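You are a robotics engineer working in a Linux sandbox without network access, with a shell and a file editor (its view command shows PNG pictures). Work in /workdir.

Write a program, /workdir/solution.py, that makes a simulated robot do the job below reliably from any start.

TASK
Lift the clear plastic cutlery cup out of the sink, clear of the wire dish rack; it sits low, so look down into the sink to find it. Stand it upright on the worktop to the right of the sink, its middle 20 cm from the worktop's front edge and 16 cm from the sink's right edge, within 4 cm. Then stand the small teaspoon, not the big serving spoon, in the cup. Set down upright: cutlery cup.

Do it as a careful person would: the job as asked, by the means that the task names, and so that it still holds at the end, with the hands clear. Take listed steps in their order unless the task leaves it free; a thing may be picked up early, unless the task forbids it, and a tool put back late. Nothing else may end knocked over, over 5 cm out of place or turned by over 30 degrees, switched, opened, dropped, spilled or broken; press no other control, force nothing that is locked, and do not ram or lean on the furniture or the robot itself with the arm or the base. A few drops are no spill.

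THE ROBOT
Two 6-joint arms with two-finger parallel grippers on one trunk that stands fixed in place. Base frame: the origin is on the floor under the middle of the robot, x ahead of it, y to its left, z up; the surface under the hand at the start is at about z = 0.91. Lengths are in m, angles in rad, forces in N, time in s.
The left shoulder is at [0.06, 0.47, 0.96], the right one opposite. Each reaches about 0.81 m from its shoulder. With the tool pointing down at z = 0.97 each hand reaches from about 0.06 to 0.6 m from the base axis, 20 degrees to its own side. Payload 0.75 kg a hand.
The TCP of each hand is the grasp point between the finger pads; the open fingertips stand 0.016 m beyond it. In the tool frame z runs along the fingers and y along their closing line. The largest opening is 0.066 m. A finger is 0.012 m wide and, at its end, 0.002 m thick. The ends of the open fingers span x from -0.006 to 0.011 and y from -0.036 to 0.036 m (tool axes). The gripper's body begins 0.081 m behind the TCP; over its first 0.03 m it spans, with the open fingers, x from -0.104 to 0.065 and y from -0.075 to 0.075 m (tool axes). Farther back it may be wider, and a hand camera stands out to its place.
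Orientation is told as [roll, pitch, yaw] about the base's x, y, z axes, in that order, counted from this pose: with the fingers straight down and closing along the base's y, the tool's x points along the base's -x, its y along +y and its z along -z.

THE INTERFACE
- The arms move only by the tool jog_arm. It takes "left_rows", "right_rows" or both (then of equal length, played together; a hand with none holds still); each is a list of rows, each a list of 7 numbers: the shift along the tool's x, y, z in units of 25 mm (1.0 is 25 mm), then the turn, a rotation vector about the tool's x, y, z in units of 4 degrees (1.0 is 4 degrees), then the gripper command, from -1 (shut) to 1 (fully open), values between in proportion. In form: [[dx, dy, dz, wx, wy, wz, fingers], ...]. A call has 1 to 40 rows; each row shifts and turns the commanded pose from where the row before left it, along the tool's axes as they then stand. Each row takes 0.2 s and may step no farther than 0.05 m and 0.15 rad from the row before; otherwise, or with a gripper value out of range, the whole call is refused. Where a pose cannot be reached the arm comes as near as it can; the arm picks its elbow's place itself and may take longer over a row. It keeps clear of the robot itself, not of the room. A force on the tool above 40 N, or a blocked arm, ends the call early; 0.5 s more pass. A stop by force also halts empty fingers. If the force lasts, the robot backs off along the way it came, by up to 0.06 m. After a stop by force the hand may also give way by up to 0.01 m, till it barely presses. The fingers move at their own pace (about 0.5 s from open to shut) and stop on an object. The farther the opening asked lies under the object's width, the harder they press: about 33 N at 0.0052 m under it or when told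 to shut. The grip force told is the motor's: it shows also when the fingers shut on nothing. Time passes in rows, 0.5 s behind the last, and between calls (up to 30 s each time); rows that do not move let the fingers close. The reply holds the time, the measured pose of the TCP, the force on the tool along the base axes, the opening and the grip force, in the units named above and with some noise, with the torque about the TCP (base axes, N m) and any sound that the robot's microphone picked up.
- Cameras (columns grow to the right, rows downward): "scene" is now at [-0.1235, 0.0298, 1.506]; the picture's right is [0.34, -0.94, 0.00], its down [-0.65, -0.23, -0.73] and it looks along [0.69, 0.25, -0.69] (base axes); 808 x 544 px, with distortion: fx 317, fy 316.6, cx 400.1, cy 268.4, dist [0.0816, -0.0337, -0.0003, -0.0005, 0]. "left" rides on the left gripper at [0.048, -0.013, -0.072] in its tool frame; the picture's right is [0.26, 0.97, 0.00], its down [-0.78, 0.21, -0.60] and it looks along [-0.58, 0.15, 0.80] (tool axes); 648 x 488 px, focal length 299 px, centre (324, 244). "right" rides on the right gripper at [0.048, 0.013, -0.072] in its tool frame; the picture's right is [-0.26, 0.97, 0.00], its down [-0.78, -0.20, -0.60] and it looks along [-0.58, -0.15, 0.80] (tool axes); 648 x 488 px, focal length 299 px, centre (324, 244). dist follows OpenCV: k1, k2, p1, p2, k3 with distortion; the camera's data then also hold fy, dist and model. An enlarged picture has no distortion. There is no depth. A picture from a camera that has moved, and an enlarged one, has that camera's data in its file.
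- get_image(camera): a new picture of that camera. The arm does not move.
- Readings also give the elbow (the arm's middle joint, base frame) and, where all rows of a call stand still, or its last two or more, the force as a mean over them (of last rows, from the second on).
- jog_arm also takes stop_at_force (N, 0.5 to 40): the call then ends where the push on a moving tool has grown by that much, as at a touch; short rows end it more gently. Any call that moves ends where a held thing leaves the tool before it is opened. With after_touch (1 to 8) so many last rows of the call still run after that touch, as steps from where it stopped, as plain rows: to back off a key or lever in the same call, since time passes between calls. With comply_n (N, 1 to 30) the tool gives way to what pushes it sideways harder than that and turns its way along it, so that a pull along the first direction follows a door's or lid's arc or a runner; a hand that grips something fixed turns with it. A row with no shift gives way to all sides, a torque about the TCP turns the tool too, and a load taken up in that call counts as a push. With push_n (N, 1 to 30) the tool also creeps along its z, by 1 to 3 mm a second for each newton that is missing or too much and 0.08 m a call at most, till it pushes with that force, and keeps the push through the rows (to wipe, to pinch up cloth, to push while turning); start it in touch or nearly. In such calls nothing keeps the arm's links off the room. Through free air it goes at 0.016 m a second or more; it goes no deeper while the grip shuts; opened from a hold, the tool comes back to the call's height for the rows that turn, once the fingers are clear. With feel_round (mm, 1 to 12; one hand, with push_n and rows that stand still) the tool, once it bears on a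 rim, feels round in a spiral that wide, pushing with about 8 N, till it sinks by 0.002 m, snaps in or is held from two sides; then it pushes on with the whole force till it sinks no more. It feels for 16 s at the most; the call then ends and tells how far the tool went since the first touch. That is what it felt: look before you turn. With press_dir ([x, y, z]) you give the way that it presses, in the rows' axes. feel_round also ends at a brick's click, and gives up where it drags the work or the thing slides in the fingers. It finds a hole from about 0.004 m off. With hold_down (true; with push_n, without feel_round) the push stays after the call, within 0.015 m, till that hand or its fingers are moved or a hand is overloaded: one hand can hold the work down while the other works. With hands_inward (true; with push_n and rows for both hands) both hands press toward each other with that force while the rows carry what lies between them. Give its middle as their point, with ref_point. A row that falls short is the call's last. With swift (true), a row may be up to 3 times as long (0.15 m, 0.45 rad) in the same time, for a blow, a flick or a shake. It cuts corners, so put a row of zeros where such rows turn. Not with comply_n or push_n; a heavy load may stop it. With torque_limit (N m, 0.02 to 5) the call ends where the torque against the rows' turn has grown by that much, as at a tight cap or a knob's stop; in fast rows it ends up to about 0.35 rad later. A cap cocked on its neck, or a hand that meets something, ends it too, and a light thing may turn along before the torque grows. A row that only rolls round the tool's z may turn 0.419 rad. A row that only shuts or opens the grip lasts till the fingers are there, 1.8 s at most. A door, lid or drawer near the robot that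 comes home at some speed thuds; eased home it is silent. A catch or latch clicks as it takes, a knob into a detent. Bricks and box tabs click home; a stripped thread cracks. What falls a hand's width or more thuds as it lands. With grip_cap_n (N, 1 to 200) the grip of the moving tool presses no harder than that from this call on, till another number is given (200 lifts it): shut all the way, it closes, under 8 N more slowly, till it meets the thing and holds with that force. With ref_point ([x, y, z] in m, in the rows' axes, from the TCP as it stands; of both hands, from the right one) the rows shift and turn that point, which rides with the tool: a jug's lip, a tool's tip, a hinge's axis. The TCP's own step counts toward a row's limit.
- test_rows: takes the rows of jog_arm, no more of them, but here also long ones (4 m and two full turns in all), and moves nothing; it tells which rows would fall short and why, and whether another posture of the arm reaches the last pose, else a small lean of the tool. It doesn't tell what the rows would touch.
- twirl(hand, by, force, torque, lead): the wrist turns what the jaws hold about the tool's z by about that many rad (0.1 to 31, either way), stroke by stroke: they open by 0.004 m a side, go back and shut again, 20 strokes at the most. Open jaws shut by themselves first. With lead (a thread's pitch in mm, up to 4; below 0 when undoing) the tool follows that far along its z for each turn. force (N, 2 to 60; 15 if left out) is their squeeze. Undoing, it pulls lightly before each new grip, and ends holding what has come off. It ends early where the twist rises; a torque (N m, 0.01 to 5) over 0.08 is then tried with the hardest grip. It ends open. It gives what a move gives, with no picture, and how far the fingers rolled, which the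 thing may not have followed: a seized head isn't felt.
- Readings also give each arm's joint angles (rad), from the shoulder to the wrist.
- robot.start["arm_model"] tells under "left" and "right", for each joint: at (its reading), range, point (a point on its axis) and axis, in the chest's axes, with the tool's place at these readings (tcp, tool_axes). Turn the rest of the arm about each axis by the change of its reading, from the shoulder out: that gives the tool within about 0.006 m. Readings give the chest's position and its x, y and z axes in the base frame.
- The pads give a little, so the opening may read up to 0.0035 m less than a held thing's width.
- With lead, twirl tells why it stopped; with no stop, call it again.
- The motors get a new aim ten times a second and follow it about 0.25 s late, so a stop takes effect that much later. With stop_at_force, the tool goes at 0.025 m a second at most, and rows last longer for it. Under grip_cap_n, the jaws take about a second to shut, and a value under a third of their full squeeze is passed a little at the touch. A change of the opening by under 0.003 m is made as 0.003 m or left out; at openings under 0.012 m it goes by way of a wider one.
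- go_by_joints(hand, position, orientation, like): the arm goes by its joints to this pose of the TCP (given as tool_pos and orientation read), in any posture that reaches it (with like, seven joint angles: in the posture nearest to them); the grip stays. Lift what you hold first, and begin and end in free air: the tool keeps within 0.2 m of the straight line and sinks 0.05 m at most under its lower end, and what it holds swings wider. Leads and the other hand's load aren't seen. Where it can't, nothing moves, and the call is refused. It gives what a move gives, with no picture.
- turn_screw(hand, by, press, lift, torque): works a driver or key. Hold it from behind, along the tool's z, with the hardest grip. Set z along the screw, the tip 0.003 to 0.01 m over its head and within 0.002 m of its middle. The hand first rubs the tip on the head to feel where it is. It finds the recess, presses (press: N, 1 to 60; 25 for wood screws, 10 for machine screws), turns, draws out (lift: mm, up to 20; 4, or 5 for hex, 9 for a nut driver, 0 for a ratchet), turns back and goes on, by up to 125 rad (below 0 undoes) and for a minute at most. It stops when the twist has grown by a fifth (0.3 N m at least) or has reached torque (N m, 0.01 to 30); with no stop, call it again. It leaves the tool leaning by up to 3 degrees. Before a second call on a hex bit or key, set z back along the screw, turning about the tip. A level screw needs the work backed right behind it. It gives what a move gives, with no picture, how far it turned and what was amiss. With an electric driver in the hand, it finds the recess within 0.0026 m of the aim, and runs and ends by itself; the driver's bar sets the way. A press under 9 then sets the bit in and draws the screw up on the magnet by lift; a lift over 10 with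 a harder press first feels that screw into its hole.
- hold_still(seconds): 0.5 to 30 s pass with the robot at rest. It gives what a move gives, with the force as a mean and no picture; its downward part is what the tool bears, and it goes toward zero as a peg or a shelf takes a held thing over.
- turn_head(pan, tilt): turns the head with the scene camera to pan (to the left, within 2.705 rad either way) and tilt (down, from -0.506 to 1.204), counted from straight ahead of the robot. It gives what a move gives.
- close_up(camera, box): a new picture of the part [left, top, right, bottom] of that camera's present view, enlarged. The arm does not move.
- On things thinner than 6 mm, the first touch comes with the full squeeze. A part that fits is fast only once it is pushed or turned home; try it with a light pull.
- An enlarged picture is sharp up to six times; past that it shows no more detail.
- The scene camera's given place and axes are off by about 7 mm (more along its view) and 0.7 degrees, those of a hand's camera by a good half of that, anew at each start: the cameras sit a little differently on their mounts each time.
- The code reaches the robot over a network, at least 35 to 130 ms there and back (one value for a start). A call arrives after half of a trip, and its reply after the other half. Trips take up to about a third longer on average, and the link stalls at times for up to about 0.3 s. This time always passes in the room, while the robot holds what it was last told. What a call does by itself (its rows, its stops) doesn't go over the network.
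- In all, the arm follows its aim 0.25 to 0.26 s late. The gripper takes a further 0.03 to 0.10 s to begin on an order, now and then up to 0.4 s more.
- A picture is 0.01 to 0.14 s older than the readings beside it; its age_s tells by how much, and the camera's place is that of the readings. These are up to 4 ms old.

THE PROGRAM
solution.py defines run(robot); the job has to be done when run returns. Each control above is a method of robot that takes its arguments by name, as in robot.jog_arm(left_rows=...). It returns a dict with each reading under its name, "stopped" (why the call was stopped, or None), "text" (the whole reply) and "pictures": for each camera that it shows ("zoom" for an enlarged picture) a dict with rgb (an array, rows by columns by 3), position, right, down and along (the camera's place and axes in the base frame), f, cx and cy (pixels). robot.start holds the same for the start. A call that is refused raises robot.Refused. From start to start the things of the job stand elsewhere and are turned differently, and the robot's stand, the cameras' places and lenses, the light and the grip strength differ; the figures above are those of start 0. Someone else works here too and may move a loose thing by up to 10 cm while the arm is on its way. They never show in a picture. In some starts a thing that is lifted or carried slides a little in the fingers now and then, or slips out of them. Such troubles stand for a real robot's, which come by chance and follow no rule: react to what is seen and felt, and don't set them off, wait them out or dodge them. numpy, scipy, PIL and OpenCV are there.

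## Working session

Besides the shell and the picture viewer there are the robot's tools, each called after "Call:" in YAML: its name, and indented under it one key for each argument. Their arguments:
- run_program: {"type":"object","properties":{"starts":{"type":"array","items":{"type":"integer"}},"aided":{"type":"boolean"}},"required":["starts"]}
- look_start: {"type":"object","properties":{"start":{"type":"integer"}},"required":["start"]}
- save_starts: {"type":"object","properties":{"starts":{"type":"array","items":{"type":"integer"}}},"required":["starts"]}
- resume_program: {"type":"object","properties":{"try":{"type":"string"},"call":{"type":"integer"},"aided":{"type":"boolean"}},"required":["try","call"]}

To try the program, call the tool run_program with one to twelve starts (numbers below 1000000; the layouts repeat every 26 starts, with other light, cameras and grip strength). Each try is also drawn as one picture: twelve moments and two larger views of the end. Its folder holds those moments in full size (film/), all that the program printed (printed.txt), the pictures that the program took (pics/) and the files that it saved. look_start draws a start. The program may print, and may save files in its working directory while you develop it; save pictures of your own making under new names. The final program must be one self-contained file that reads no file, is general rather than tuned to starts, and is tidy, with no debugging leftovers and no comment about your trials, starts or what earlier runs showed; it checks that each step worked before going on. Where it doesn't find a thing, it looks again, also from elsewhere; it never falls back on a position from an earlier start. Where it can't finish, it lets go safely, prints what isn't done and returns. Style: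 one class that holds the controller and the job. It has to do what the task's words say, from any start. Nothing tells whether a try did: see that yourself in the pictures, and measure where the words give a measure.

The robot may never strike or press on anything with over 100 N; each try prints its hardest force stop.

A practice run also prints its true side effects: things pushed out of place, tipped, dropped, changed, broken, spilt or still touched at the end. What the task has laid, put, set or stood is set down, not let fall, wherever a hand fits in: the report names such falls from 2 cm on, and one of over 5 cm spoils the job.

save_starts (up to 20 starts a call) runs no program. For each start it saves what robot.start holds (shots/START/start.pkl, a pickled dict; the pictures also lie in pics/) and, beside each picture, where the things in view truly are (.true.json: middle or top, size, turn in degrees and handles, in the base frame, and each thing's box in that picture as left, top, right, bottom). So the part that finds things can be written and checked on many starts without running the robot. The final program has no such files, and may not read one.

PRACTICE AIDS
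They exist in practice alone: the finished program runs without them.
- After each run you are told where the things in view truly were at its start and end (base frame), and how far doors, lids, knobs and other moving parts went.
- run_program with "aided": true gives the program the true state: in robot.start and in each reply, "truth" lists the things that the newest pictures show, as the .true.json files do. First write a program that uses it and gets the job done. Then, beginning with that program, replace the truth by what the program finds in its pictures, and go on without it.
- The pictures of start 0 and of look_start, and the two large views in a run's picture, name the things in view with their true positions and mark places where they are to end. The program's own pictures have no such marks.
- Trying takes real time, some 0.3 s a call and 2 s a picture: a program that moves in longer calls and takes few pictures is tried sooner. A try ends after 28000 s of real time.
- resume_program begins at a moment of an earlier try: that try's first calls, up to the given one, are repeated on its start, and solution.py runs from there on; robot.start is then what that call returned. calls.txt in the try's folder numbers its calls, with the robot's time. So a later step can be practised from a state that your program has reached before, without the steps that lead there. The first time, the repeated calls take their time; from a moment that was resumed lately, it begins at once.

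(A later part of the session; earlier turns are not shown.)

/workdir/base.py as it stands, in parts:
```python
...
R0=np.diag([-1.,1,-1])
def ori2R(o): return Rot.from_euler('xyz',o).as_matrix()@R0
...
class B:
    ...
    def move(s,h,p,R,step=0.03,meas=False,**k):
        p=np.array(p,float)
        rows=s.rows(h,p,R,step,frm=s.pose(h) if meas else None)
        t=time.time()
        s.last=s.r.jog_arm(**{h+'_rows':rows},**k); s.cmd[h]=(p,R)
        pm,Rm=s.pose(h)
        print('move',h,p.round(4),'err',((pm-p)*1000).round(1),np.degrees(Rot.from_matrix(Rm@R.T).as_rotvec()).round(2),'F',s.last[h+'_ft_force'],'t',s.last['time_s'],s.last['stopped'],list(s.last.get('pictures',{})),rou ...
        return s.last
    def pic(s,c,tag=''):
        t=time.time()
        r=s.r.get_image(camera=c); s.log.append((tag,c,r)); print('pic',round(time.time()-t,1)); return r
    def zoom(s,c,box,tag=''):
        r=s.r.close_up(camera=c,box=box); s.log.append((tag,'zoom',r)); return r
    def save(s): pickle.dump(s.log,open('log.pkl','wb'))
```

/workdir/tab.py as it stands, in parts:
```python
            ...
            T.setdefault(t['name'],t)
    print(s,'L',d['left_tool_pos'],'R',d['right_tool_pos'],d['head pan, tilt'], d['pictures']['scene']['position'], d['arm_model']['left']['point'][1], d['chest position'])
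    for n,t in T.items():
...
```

View /workdir/v/a.png

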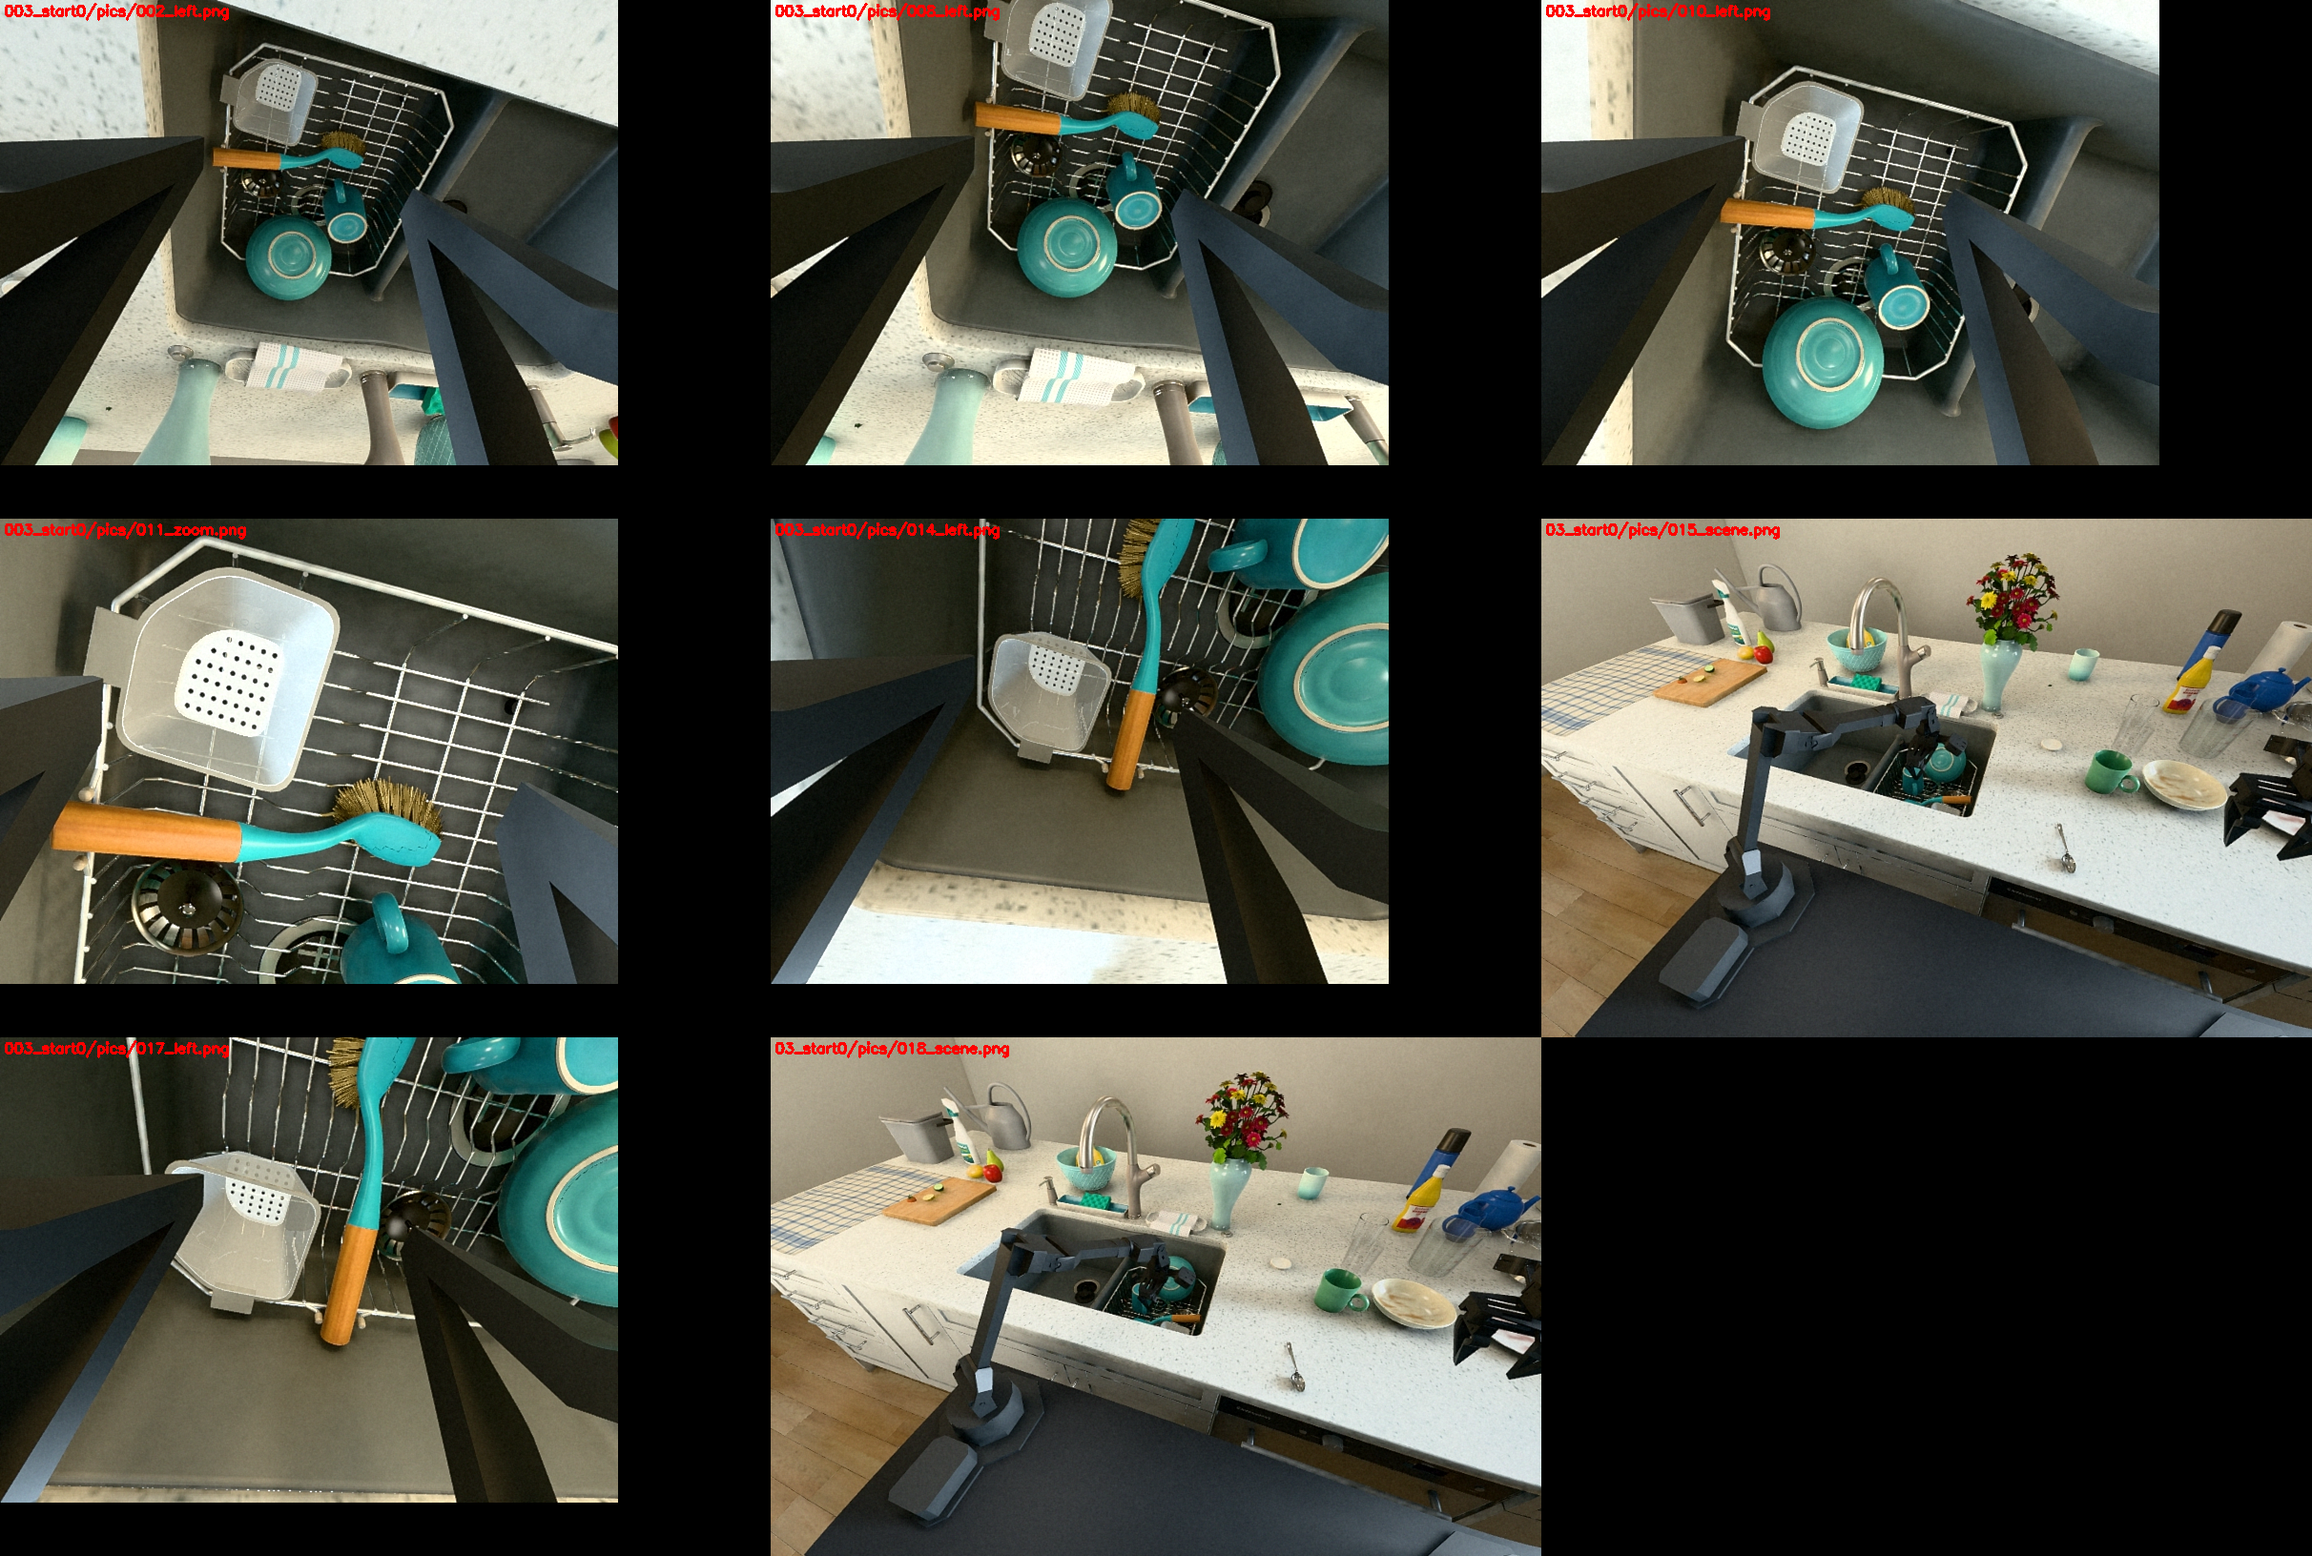

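View /workdir/runs/003_start0/film.png

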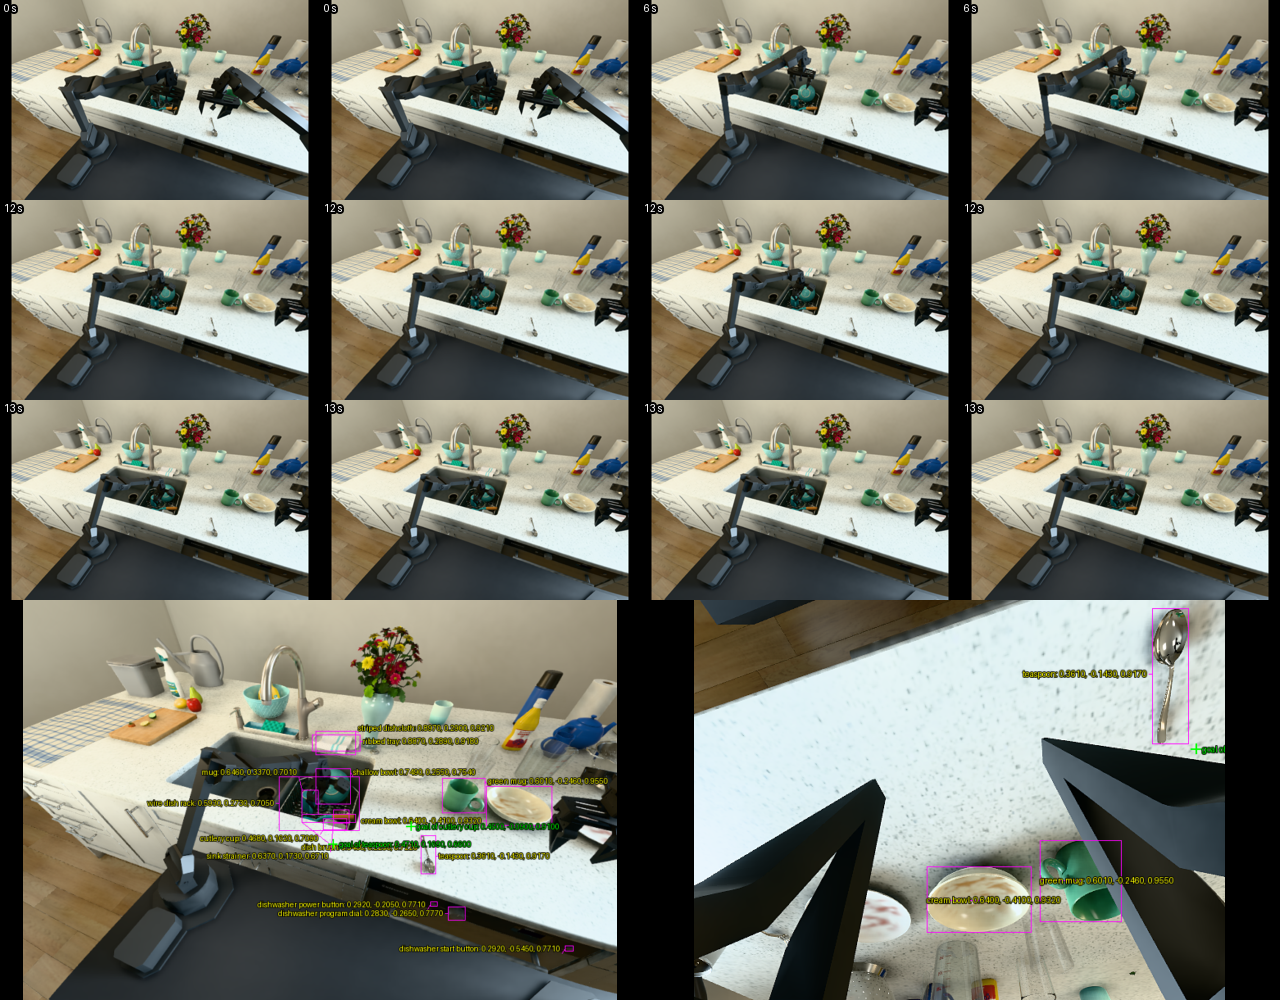

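```bash
cd /workdir; cat > vis.py <<'E'
import numpy as np, cv2, pickle
def proj(c,P):
    P=np.asarray(P,float)-c['position']
    x=P@c['right'];y=P@c['down'];z=P@c['along']
    z=np.maximum(z,1e-6);x=x/z;y=y/z
    if c.get('dist') is not None:
        k1,k2,p1,p2,k3=c['dist'];r2=np.minimum(x*x+y*y,2.6);g=1+r2*(k1+r2*(k2+r2*k3))
        x,y=x*g+2*p1*x*y+p2*(r2+2*x*x),y*g+p1*(r2+2*y*y)+2*p2*x*y
    return np.stack([c['f']*x+c['cx'],c.get('fy',c['f'])*y+c['cy']],-1)
def ortho(c,z,x0,x1,y0,y1,res=0.001):
    xs=np.arange(x1,x0,-res);ys=np.arange(y1,y0,-res)
    X,Y=np.meshgrid(xs,ys,indexing='ij')
    uv=proj(c,np.stack([X,Y,np.full_like(X,z)],-1)).astype(np.float32)
    return cv2.remap(c['rgb'],uv[...,0],uv[...,1],cv2.INTER_LINEAR)
def grid(im,x0,x1,y0,y1,res,st=0.1):
    im=np.ascontiguousarray(im[...,::-1])
    for x in np.arange(np.ceil(x0/st)*st,x1,st):
        r=int(round((x1-x)/res));cv2.line(im,(0,r),(im.shape[1],r),(0,0,255),1);cv2.putText(im,'%.2f'%x,(2,r-2),0,0.45,(0,0,255))
    for y in np.arange(np.ceil(y0/st)*st,y1,st):
        r=int(round((y1-y)/res));cv2.line(im,(r,0),(r,im.shape[0]),(0,0,255),1);cv2.putText(im,'%.2f'%y,(r+2,12),0,0.45,(0,0,255))
    return im
E
python3 -c "
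from vis import *
L=pickle.load(open('runs/003_start0/log.pkl','rb'))
for t,c,r in L: print(c,{k:(v if k!='rgb' else v.shape) for k,v in r['pictures'][c].items()})
for t in L[3][2]['truth'] : print(t)
for t in L[2][2]['truth'] : print(t)
c=L[-1][2]['pictures']['scene']
a=(0.15,1.0,-0.6,0.9)
cv2.imwrite('v/a.png',grid(ortho(c,0.91,*a,0.0012),*a,0.0012))
"
```

```text
left {'position': array([0.3496, 0.1885, 1.1764]), 'right': array([-0.2557,  0.9667, -0.0089]), 'down': array([0.775 , 0.2105, 0.5958]), 'along': array([ 0.5779,  0.1454, -0.803 ]), 'f': 298.7, 'cx': 324.0, 'cy': 244.0, 'age_s': 0.048, 'rgb': (488, 648, 3)}
left {'position': array([0.4302, 0.1866, 1.1259]), 'right': array([-0.256 ,  0.9667, -0.0075]), 'down': array([0.7767, 0.2103, 0.5938]), 'along': array([ 0.5755,  0.1461, -0.8047]), 'f': 298.7, 'cx': 324.0, 'cy': 244.0, 'age_s': 0.024, 'rgb': (488, 648, 3)}
left {'position': array([0.4589, 0.1862, 1.0877]), 'right': array([-0.2369,  0.9683,  0.0782]), 'down': array([0.933 , 0.2043, 0.2964]), 'along': array([ 0.2711,  0.1432, -0.9519]), 'f': 298.7, 'cx': 324.0, 'cy': 244.0, 'age_s': 0.03, 'rgb': (488, 648, 3)}
zoom {'position': array([0.4589, 0.1862, 1.0877]), 'right': array([-0.2367,  0.9684,  0.0781]), 'down': array([0.9332, 0.2042, 0.2958]), 'along': array([ 0.2705,  0.1429, -0.9521]), 'f': 597.5, 'cx': 328.0, 'cy': 368.0, 'age_s': 0.047, 'rgb': (488, 648, 3)}
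left {'position': array([0.4687, 0.2955, 1.0113]), 'right': array([ 0.9655,  0.259 , -0.0276]), 'down': array([ 0.2256, -0.779 ,  0.5851]), 'along': array([ 0.13  , -0.5711, -0.8104]), 'f': 298.7, 'cx': 324.0, 'cy': 244.0, 'age_s': 0.046, 'rgb': (488, 648, 3)}
scene {'position': array([-0.1235,  0.0298,  1.506 ]), 'right': array([ 0.3368, -0.9416,  0.    ]), 'down': array([-0.645 , -0.2307, -0.7286]), 'along': array([ 0.686 ,  0.2454, -0.685 ]), 'f': 317.0, 'cx': 400.1, 'cy': 268.4, 'fy': 316.6, 'dist': array([ 0.0816, -0.0337, -0.0003, -0.0005,  0.    ]), 'model': 'radial', 'age_s': 0.055, 'rgb': (544, 808, 3)}
left {'position': array([0.4858, 0.2951, 0.9488]), 'right': array([0.966 , 0.2586, 0.0013]), 'down': array([ 0.2049, -0.7685,  0.6062]), 'along': array([ 0.1578, -0.5853, -0.7953]), 'f': 298.7, 'cx': 324.0, 'cy': 244.0, 'age_s': 0.045, 'rgb': (488, 648, 3)}
scene {'position': array([-0.1235,  0.0298,  1.506 ]), 'right': array([ 0.3368, -0.9416,  0.    ]), 'down': array([-0.645 , -0.2307, -0.7286]), 'along': array([ 0.686 ,  0.2454, -0.685 ]), 'f': 317.0, 'cx': 400.1, 'cy': 268.4, 'fy': 316.6, 'dist': array([ 0.0816, -0.0337, -0.0003, -0.0005,  0.    ]), 'model': 'radial', 'age_s': 0.031, 'rgb': (544, 808, 3)}
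{'name': 'cutlery cup', 'centre': [0.468, 0.162, 0.709], 'size': [0.115, 0.097, 0.108], 'yaw': -95.0, 'tilt': 0, 'foot_top_z': [0.655, 0.764]}
{'name': 'teaspoon', 'centre': [0.361, -0.143, 0.917], 'size': [0.14, 0.029, 0.014], 'yaw': -171.0, 'tilt': 0, 'foot_top_z': [0.91, 0.924], 'handles': [[0.38, -0.14, 0.917]]}
{'name': 'cutlery cup', 'top': [0.471, 0.169, 0.66], 'size': [0.06, 0.06], 'yaw': -90.0}
{'name': 'dish brush', 'centre': [0.546, 0.223, 0.722], 'size': [0.254, 0.054, 0.133], 'yaw': -89.0, 'tilt': 1, 'foot_top_z': [0.653, 0.79]}
{'name': 'wire dish rack', 'centre': [0.593, 0.273, 0.705], 'size': [0.324, 0.382, 0.133], 'yaw': -89.0, 'tilt': 0, 'foot_top_z': [0.638, 0.771]}
{'name': 'dishwasher program dial', 'centre': [0.283, -0.265, 0.777], 'handles': [[0.28, -0.265, 0.777]], 'moves': 'turns', 'axis': [1.0, 0.0, 0.0], 'pivot': [0.294, -0.265, 0.777], 'now': 0.0, 'shut_open': [0.0, 240.0]}
{'name': 'shallow bowl', 'centre': [0.749, 0.255, 0.754], 'size': [0.176, 0.173, 0.045], 'yaw': -89.0, 'tilt': 131, 'foot_top_z': [0.674, 0.834]}
{'name': 'green mug', 'centre': [0.601, -0.246, 0.955], 'size': [0.124, 0.085, 0.09], 'yaw': -120.0, 'tilt': 0, 'foot_top_z': [0.91, 1.0]}
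{'name': 'sink strainer', 'centre': [0.637, 0.173, 0.671], 'size': [0.082, 0.078, 0.031], 'yaw': -90.0, 'tilt': 0, 'foot_top_z': [0.655, 0.686]}
{'name': 'mug', 'centre': [0.646, 0.337, 0.701], 'size': [0.124, 0.085, 0.09], 'yaw': -152.0, 'tilt': 180, 'foot_top_z': [0.655, 0.746]}
{'name': 'dishwasher power button', 'centre': [0.292, -0.205, 0.771], 'handles': [[0.29, -0.205, 0.771]], 'moves': 'slides', 'axis': [1.0, 0.0, 0.0], 'now': -0.0, 'shut_open': [0.0, 0.002]}
{'name': 'cream bowl', 'centre': [0.64, -0.41, 0.932], 'size': [0.176, 0.173, 0.045], 'yaw': -90.0, 'tilt': 0, 'foot_top_z': [0.91, 0.955]}
{'name': 'dishwasher start button', 'centre': [0.292, -0.545, 0.771], 'handles': [[0.29, -0.545, 0.771]], 'moves': 'slides', 'axis': [1.0, 0.0, 0.0], 'now': -0.0, 'shut_open': [0.0, 0.002]}
{'name': 'plastic lid', 'centre': [0.75, -0.1, 0.915], 'size': [0.062, 0.062, 0.01], 'yaw': -90.0, 'tilt': 0, 'foot_top_z': [0.91, 0.92]}
{'name': 'disposer button', 'centre': [0.876, 0.091, 0.918], 'handles': [[0.876, 0.091, 0.923]], 'moves': 'slides', 'axis': [0.0, 0.0, -1.0], 'now': -0.0, 'shut_open': [0.0, 0.005]}
{'name': 'ribbed tray', 'centre': [0.887, 0.289, 0.918], 'size': [0.233, 0.094, 0.016], 'yaw': -89.0, 'tilt': 0, 'foot_top_z': [0.91, 0.926]}
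{'name': 'cutlery cup', 'centre': [0.468, 0.162, 0.709], 'size': [0.115, 0.097, 0.108], 'yaw': -95.0, 'tilt': 0, 'foot_top_z': [0.655, 0.764]}
{'name': 'teaspoon', 'centre': [0.361, -0.143, 0.917], 'size': [0.14, 0.029, 0.014], 'yaw': -171.0, 'tilt': 0, 'foot_top_z': [0.91, 0.924], 'handles': [[0.38, -0.14, 0.917]]}
{'name': 'cutlery cup', 'top': [0.471, 0.169, 0.66], 'size': [0.06, 0.06], 'yaw': -90.0}
{'name': 'dish brush', 'centre': [0.546, 0.223, 0.722], 'size': [0.254, 0.054, 0.133], 'yaw': -89.0, 'tilt': 1, 'foot_top_z': [0.653, 0.79]}
{'name': 'wire dish rack', 'centre': [0.593, 0.273, 0.705], 'size': [0.324, 0.382, 0.133], 'yaw': -89.0, 'tilt': 0, 'foot_top_z': [0.638, 0.771]}
{'name': 'dishwasher program dial', 'centre': [0.283, -0.265, 0.777], 'handles': [[0.28, -0.265, 0.777]], 'moves': 'turns', 'axis': [1.0, 0.0, 0.0], 'pivot': [0.294, -0.265, 0.777], 'now': 0.0, 'shut_open': [0.0, 240.0]}
{'name': 'shallow bowl', 'centre': [0.749, 0.255, 0.754], 'size': [0.176, 0.173, 0.045], 'yaw': -89.0, 'tilt': 131, 'foot_top_z': [0.674, 0.834]}
{'name': 'green mug', 'centre': [0.601, -0.246, 0.955], 'size': [0.124, 0.085, 0.09], 'yaw': -120.0, 'tilt': 0, 'foot_top_z': [0.91, 1.0]}
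{'name': 'sink strainer', 'centre': [0.637, 0.173, 0.671], 'size': [0.082, 0.078, 0.031], 'yaw': -90.0, 'tilt': 0, 'foot_top_z': [0.655, 0.686]}
{'name': 'mug', 'centre': [0.646, 0.337, 0.701], 'size': [0.124, 0.085, 0.09], 'yaw': -152.0, 'tilt': 180, 'foot_top_z': [0.655, 0.746]}
{'name': 'dishwasher power button', 'centre': [0.292, -0.205, 0.771], 'handles': [[0.29, -0.205, 0.771]], 'moves': 'slides', 'axis': [1.0, 0.0, 0.0], 'now': -0.0, 'shut_open': [0.0, 0.002]}
{'name': 'cream bowl', 'centre': [0.64, -0.41, 0.932], 'size': [0.176, 0.173, 0.045], 'yaw': -90.0, 'tilt': 0, 'foot_top_z': [0.91, 0.955]}
{'name': 'dishwasher start button', 'centre': [0.292, -0.545, 0.771], 'handles': [[0.29, -0.545, 0.771]], 'moves': 'slides', 'axis': [1.0, 0.0, 0.0], 'now': -0.0, 'shut_open': [0.0, 0.002]}
{'name': 'plastic lid', 'centre': [0.75, -0.1, 0.915], 'size': [0.062, 0.062, 0.01], 'yaw': -90.0, 'tilt': 0, 'foot_top_z': [0.91, 0.92]}
{'name': 'disposer button', 'centre': [0.876, 0.091, 0.918], 'handles': [[0.876, 0.091, 0.923]], 'moves': 'slides', 'axis': [0.0, 0.0, -1.0], 'now': -0.0, 'shut_open': [0.0, 0.005]}
{'name': 'ribbed tray', 'centre': [0.887, 0.289, 0.918], 'size': [0.233, 0.094, 0.016], 'yaw': -89.0, 'tilt': 0, 'foot_top_z': [0.91, 0.926]}
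```

View /workdir/v/a.png

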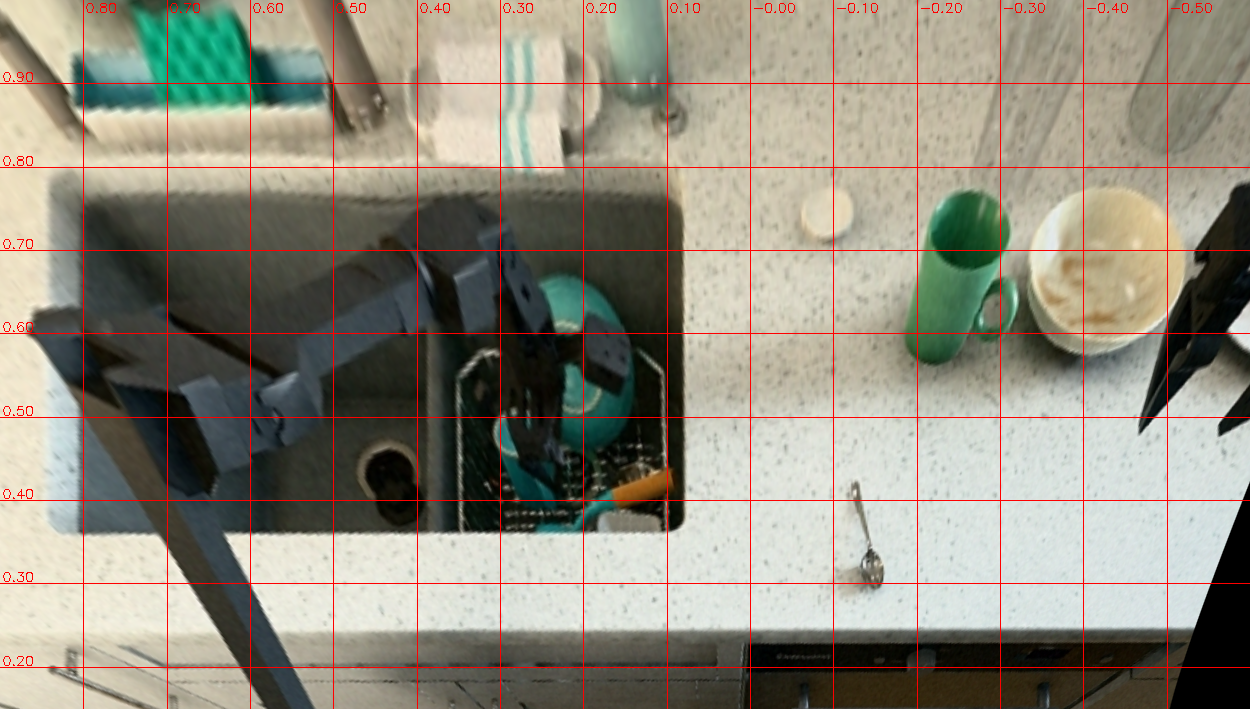

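```bash
cd /workdir; cat > e2.py <<'E'
def lean(az,tilt,flip=False):
    # tool z tilted by tilt toward azimuth az; camera (tool +x) on the underside
    R=Rot.from_euler('z',az).as_matrix()@Rot.from_euler('y',-tilt).as_matrix()@R0
    return R@np.diag([-1.,-1,1]) if flip else R
def run(robot):
    b=B(robot); d=np.radians
    b.move('right',[0.3,-0.40,1.12],ori2R([0,0,0]))
    robot.turn_head(pan=0.0,tilt=0.8)
    for p,az,t in [([0.36,0.2,1.10],0,0),([0.40,0.15,1.05],-20,-20),([0.42,0.25,1.0],-45,-10),([0.45,0.2,0.95],-20,-25),([0.45,0.2,0.90],-45,-20),
                   ([0.47,0.2,0.87],-90,-10),([0.5,0.22,0.86],-90,15),([0.5,0.24,0.85],-90,35),([0.51,0.22,0.81],-90,40),([0.52,0.24,0.87],-110,0),([0.45,0.22,0.84],-10,0),([0.45,0.22,0.98],-30,0),([0.38,0.1,1.05],-40,10),([0.36,0.0,1.05],-50,20),([0.36,0.2,1.10],0,0)]:
        b.move('left',p,lean(d(az),d(t))); b.last=robot.hold_still(seconds=0.5); r=b.pic('left'); b.log[-1]=(b.last,'left',r)
    b.move('left',[0.3,0.40,1.12],ori2R([0,0,0]))
    r=b.pic('scene'); b.log[-1]=(b.last,'scene',r)
    r=b.zoom('scene',[270,150,540,330]); b.log[-1]=(b.last,'zoom',r)
    for p,az,t in [([0.36,-0.2,1.10],0,0),([0.36,-0.15,1.05],40,0),([0.36,-0.15,1.0],0,-20),([0.38,-0.14,0.98],90,0),([0.38,-0.14,0.96],10,0),([0.38,-0.14,0.98],-60,10),([0.4,-0.05,1.05],45,30),([0.42,-0.1,1.1],45,70),([0.36,-0.2,1.10],0,0)]:
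        b.move('right',p,lean(d(az),d(t))); b.last=robot.hold_still(seconds=0.5); r=b.pic('right'); b.log[-1]=(b.last,'right',r)
    b.save()
E
cat base.py e2.py > solution.py
```

```text
(no output)
```

Call:
run_program:
  starts: [0,13]
  aided: true

```text
start 0: the program ran to its end; ended at 82 s after 77 calls; force stops 0; side effects: none; picture: runs/004_start0/film.png
truly, at the start (base frame, m): cutlery cup middle [0.468, 0.162, 0.709], turned -95.0 degrees; teaspoon middle [0.361, -0.143, 0.917], turned -171.0 degrees; dishwasher power button middle [0.292, -0.205, 0.771], slid to -0.0 (shut 0.0, open 0.002); dishwasher program dial middle [0.283, -0.265, 0.777], turned to 0.0 degrees (shut 0.0, open 240.0); green mug middle [0.601, -0.246, 0.955], turned -120.0 degrees
truly, at the end (base frame, m): cutlery cup middle [0.468, 0.162, 0.709], turned -95.0 degrees; right worktop top [0.58, -0.63, 0.91], turned -90.0 degrees; teaspoon middle [0.366, -0.218, 0.917], turned -168.0 degrees; cutlery cup top [0.471, 0.169, 0.66], turned -90.0 degrees; green mug middle [0.601, -0.246, 0.955], turned -120.0 degrees; dishwasher power button middle [0.292, -0.205, 0.771], slid to -0.0 (shut 0.0, open 0.002); dishwasher program dial middle [0.283, -0.265, 0.777], turned to 0.0 degrees (shut 0.0, open 240.0); cream bowl middle [0.64, -0.41, 0.932], turned -90.0 degrees; plastic lid middle [0.75, -0.1, 0.915], turned -90.0 degrees
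truly, parts that move: dishwasher power button slides from 0 (shut) to 2 (open) mm: -0 at the start, -0 to -0 on the way, -0 at the end; dishwasher program dial turns from 0 (shut) to 240 (open) degrees: 0 at the start, 0 to 0 on the way, 0 at the end; dishwasher start button slides from 0 (shut) to 2 (open) mm: -0 at the start, -0 to -0 on the way, -0 at the end; disposer button slides from 0 (shut) to 5 (open) mm: -0 at the start, -0 to -0 on the way, -0 at the end; right sink cupboard door turns from 0 (shut) to 108 (open) degrees: 0 at the start, 0 to 0 on the way, 0 at the end
t 13.4 None [] 1.5
pic 0.8
move left [0.45 0.2  0.9 ] err [ -1.4  -0.1 -13.5] [0.68 1.9  0.52] F [24.4, -17.7, -2.3] t 15.8 None [] 1.6
pic 0.8
move left [0.47 0.2  0.87] err [ -2.5  -1.8 -14.4] [0.71 1.58 0.39] F [19.0, -14.8, -2.7] t 18.9 None [] 1.8
pic 0.9
move left [0.5  0.22 0.86] err [ -3.   -1.7 -14.9] [ 0.62  1.94 -0.29] F [20.4, -9.4, -4.4] t 21.3 None [] 1.4
pic 0.8
move left [0.5  0.24 0.85] err [-2.2 -3.  -9.5] [ 0.1   1.5  -0.66] F [15.8, -4.5, -3.8] t 23.6 None [] 1.0
pic 1.1
move left [0.51 0.22 0.81] err [-2.4 -1.2  3.2] [-0.4   0.52  0.06] F [-15.9, 4.8, 4.5] t 25.9 None [] 1.1
pic 1.2
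move left [0.52 0.24 0.87] err [ -3.4  -0.2 -12. ] [-0.25  1.67  0.33] F [-8.0, 4.7, -5.8] t 28.9 None [] 1.6
pic 0.8
move left [0.45 0.22 0.84] err [ -1.5  -0.1 -12.1] [0.54 1.77 0.08] F [17.5, -10.6, -4.5] t 33.8 None [] 3.5
pic 0.8
move left [0.45 0.22 0.98] err [ -2.2   0.1 -16.2] [0.62 1.89 0.33] F [0.0, 1.5, -8.0] t 36.4 None [] 1.5
pic 0.8
move left [0.38 0.1  1.05] err [  0.5   0.2 -13.2] [1.16 1.39 0.18] F [-1.1, 0.7, -6.3] t 39.3 None [] 1.7
pic 0.8
move left [0.36 0.   1.05] err [-0.1  4.2  0. ] [0.34 0.57 0.53] F [-12.5, 20.0, -7.9] t 41.7 None [] 1.2
pic 0.8
move left [0.36 0.2  1.1 ] err [ 2.8 -4.6 -9.3] [ 0.29  0.8  -0.52] F [15.3, -13.1, 7.4] t 45.0 None [] 2.1
pic 0.8
move left [0.3  0.4  1.12] err [ 1.4 -2.6 -2.7] [-0.57  0.52 -0.17] F [11.0, -4.0, 7.5] t 48.0 None [] 1.6
pic 1.2
move right [ 0.36 -0.2   1.1 ] err [-0.9 -3.2  2.8] [ 0.57  0.11 -0.12] F [-11.9, -11.9, -12.0] t 50.1 None [] 1.9
pic 0.7
move right [ 0.36 -0.15  1.05] err [ 0.6 -2.4  7.7] [ 0.82 -0.36 -0.41] F [1.6, 1.2, 6.6] t 53.0 None [] 1.7
pic 1.2
move right [ 0.36 -0.15  1.  ] err [-1.5 -0.5  3.5] [ 0.49 -0.52  0.51] F [-12.8, -9.3, -4.7] t 56.0 None [] 2.1
pic 0.7
move right [ 0.38 -0.14  0.98] err [ 1.5 -0.2 -9.1] [-0.97  1.09 -0.4 ] F [16.4, 17.0, 3.3] t 60.5 None [] 6.0
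pic 0.7
move right [ 0.38 -0.14  0.96] err [ 0.4  0.7 -4.5] [-0.12  0.68  0.2 ] F [11.5, 10.9, 4.7] t 64.5 None [] 5.9
pic 1.0
move right [ 0.38 -0.14  0.98] err [-0.4 -0.9  1.9] [0.51 0.1  0.1 ] F [-13.5, -17.0, -6.9] t 68.4 None [] 4.2
pic 1.0
move right [ 0.4  -0.05  1.05] err [ -0.5   0.2 -17.1] [-1.58  1.22 -0.05] F [1.6, 3.5, -4.5] t 73.3 None [] 6.4
pic 0.9
move right [ 0.42 -0.1   1.1 ] err [ 1.6  2.  -8.8] [-0.66  1.34 -0.05] F [9.7, 13.5, 2.1] t 76.4 None [] 3.7
pic 1.2
move right [ 0.36 -0.2   1.1 ] err [-1.8 -0.3  1.1] [ 0.29 -0.34  0.29] F [-13.4, -10.9, -12.2] t 80.5 None [] 5.2
pic 0.7

start 13: the program ran to its end; ended at 83 s after 77 calls; force stops 0; side effects: none; picture: runs/004_start13/film.png
truly, at the start (base frame, m): cutlery cup middle [0.468, 0.162, 0.709], turned -95.0 degrees; right worktop top [0.58, -0.63, 0.91], turned -90.0 degrees; teaspoon middle [0.435, -0.175, 0.917], turned -65.0 degrees; dishwasher power button middle [0.292, -0.205, 0.771], slid to -0.0 (shut 0.0, open 0.002); dishwasher program dial middle [0.283, -0.265, 0.777], turned to 0.0 degrees (shut 0.0, open 240.0); green mug middle [0.601, -0.246, 0.955], turned -120.0 degrees
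truly, at the end (base frame, m): cutlery cup middle [0.468, 0.162, 0.709], turned -95.0 degrees; right worktop top [0.58, -0.63, 0.91], turned -90.0 degrees; teaspoon middle [0.435, -0.175, 0.917], turned -65.0 degrees; cutlery cup top [0.471, 0.169, 0.66], turned -90.0 degrees; green mug middle [0.601, -0.246, 0.955], turned -120.0 degrees; dishwasher power button middle [0.292, -0.205, 0.771], slid to -0.0 (shut 0.0, open 0.002); dishwasher program dial middle [0.283, -0.265, 0.777], turned to 0.0 degrees (shut 0.0, open 240.0); cream bowl middle [0.64, -0.41, 0.932], turned -90.0 degrees; plastic lid middle [0.75, -0.1, 0.915], turned -90.0 degrees
truly, parts that move: dishwasher power button slides from 0 (shut) to 2 (open) mm: -0 at the start, -0 to -0 on the way, -0 at the end; dishwasher program dial turns from 0 (shut) to 240 (open) degrees: 0 at the start, 0 to 0 on the way, 0 at the end; dishwasher start button slides from 0 (shut) to 2 (open) mm: -0 at the start, -0 to -0 on the way, -0 at the end; disposer button slides from 0 (shut) to 5 (open) mm: -0 at the start, -0 to -0 on the way, -0 at the end; right sink cupboard door turns from 0 (shut) to 108 (open) degrees: 0 at the start, 0 to 0 on the way, 0 at the end
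1.3
pic 0.8
move left [0.45 0.2  0.9 ] err [  0.    0.3 -12.4] [0.6  1.82 0.64] F [21.3, -14.8, -2.1] t 16.0 None [] 1.2
pic 0.8
move left [0.47 0.2  0.87] err [ -2.5  -1.  -13.2] [0.37 1.69 0.29] F [17.5, -14.5, -2.1] t 19.1 None [] 1.6
pic 0.8
move left [0.5  0.22 0.86] err [ -2.6  -1.7 -12.7] [ 0.62  1.77 -0.25] F [16.8, -7.3, -3.5] t 21.6 None [] 1.4
pic 0.8
move left [0.5  0.24 0.85] err [ -2.   -2.8 -10.8] [-0.3   1.31 -0.25] F [13.5, -3.9, -5.5] t 24.1 None [] 1.1
pic 1.1
move left [0.51 0.22 0.81] err [-2.8  0.5  1.1] [-0.57  0.48 -0.3 ] F [-13.6, 3.8, 4.4] t 26.2 None [] 0.8
pic 1.2
move left [0.52 0.24 0.87] err [-2.6  0.2 -9.8] [-0.46  1.26  0.21] F [-9.4, 4.9, -4.9] t 29.3 None [] 1.9
pic 0.8
move left [0.45 0.22 0.84] err [ -1.8  -0.4 -11.7] [ 0.28  1.58 -0.2 ] F [16.8, -9.1, -5.0] t 34.1 None [] 3.2
pic 0.9
move left [0.45 0.22 0.98] err [ -2.5  -0.1 -17.3] [0.6  1.97 0.33] F [-0.7, 0.7, -7.9] t 36.9 None [] 1.6
pic 0.8
move left [0.38 0.1  1.05] err [  2.6   2.2 -10.9] [0.73 1.22 0.14] F [-2.6, 3.7, -7.4] t 39.8 None [] 1.9
pic 0.8
move left [0.36 0.   1.05] err [-1.8  5.2  3.4] [-0.01  0.2   0.27] F [-10.4, 17.7, -7.2] t 42.3 None [] 1.2
pic 0.7
move left [0.36 0.2  1.1 ] err [ 3.  -3.7 -6.6] [ 0.    0.69 -0.57] F [11.4, -11.2, 4.5] t 45.8 None [] 2.2
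pic 0.8
move left [0.3  0.4  1.12] err [ 3.1 -1.3 -2. ] [-0.8   0.4  -0.17] F [9.6, -3.6, 6.4] t 48.9 None [] 1.9
pic 1.3
move right [ 0.36 -0.2   1.1 ] err [-1.3 -3.5  0.1] [0.69 0.23 0.11] F [-12.9, -12.4, -11.2] t 51.0 None [] 1.7
pic 0.8
move right [ 0.36 -0.15  1.05] err [-0.8 -2.5  4.6] [ 0.64 -0.14 -0.46] F [-5.1, -6.6, -0.9] t 54.0 None [] 1.8
pic 0.7
move right [ 0.36 -0.15  1.  ] err [-0.9 -0.3  2.7] [ 0.27 -0.12  0.36] F [-17.5, -14.0, -7.9] t 57.2 None [] 2.1
pic 0.7
move right [ 0.38 -0.14  0.98] err [  1.8   0.5 -10.6] [-0.91  1.26 -0.4 ] F [17.3, 16.5, 2.6] t 61.7 None [] 3.1
pic 0.7
move right [ 0.38 -0.14  0.96] err [ 0.8  0.5 -6.3] [-0.26  0.77  0.6 ] F [12.7, 13.0, 3.8] t 65.8 None [] 3.0
pic 1.1
move right [ 0.38 -0.14  0.98] err [-0.4 -0.6  2.1] [0.42 0.25 0.18] F [-12.9, -16.2, -6.5] t 69.8 None [] 2.5
pic 0.7
move right [ 0.4  -0.05  1.05] err [ -1.6  -1.  -17.9] [-1.79  1.58 -0.28] F [-1.1, -0.6, -7.1] t 74.7 None [] 3.5
pic 1.1
move right [ 0.42 -0.1   1.1 ] err [  2.7   2.9 -10.3] [-0.81  1.35  0.14] F [11.2, 13.3, 1.7] t 77.6 None [] 1.7
pic 0.9
move right [ 0.36 -0.2   1.1 ] err [-2.  -1.   2.1] [ 0.4  -0.28  0.57] F [-13.4, -12.4, -11.9] t 81.7 None [] 2.7
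pic 0.7
```

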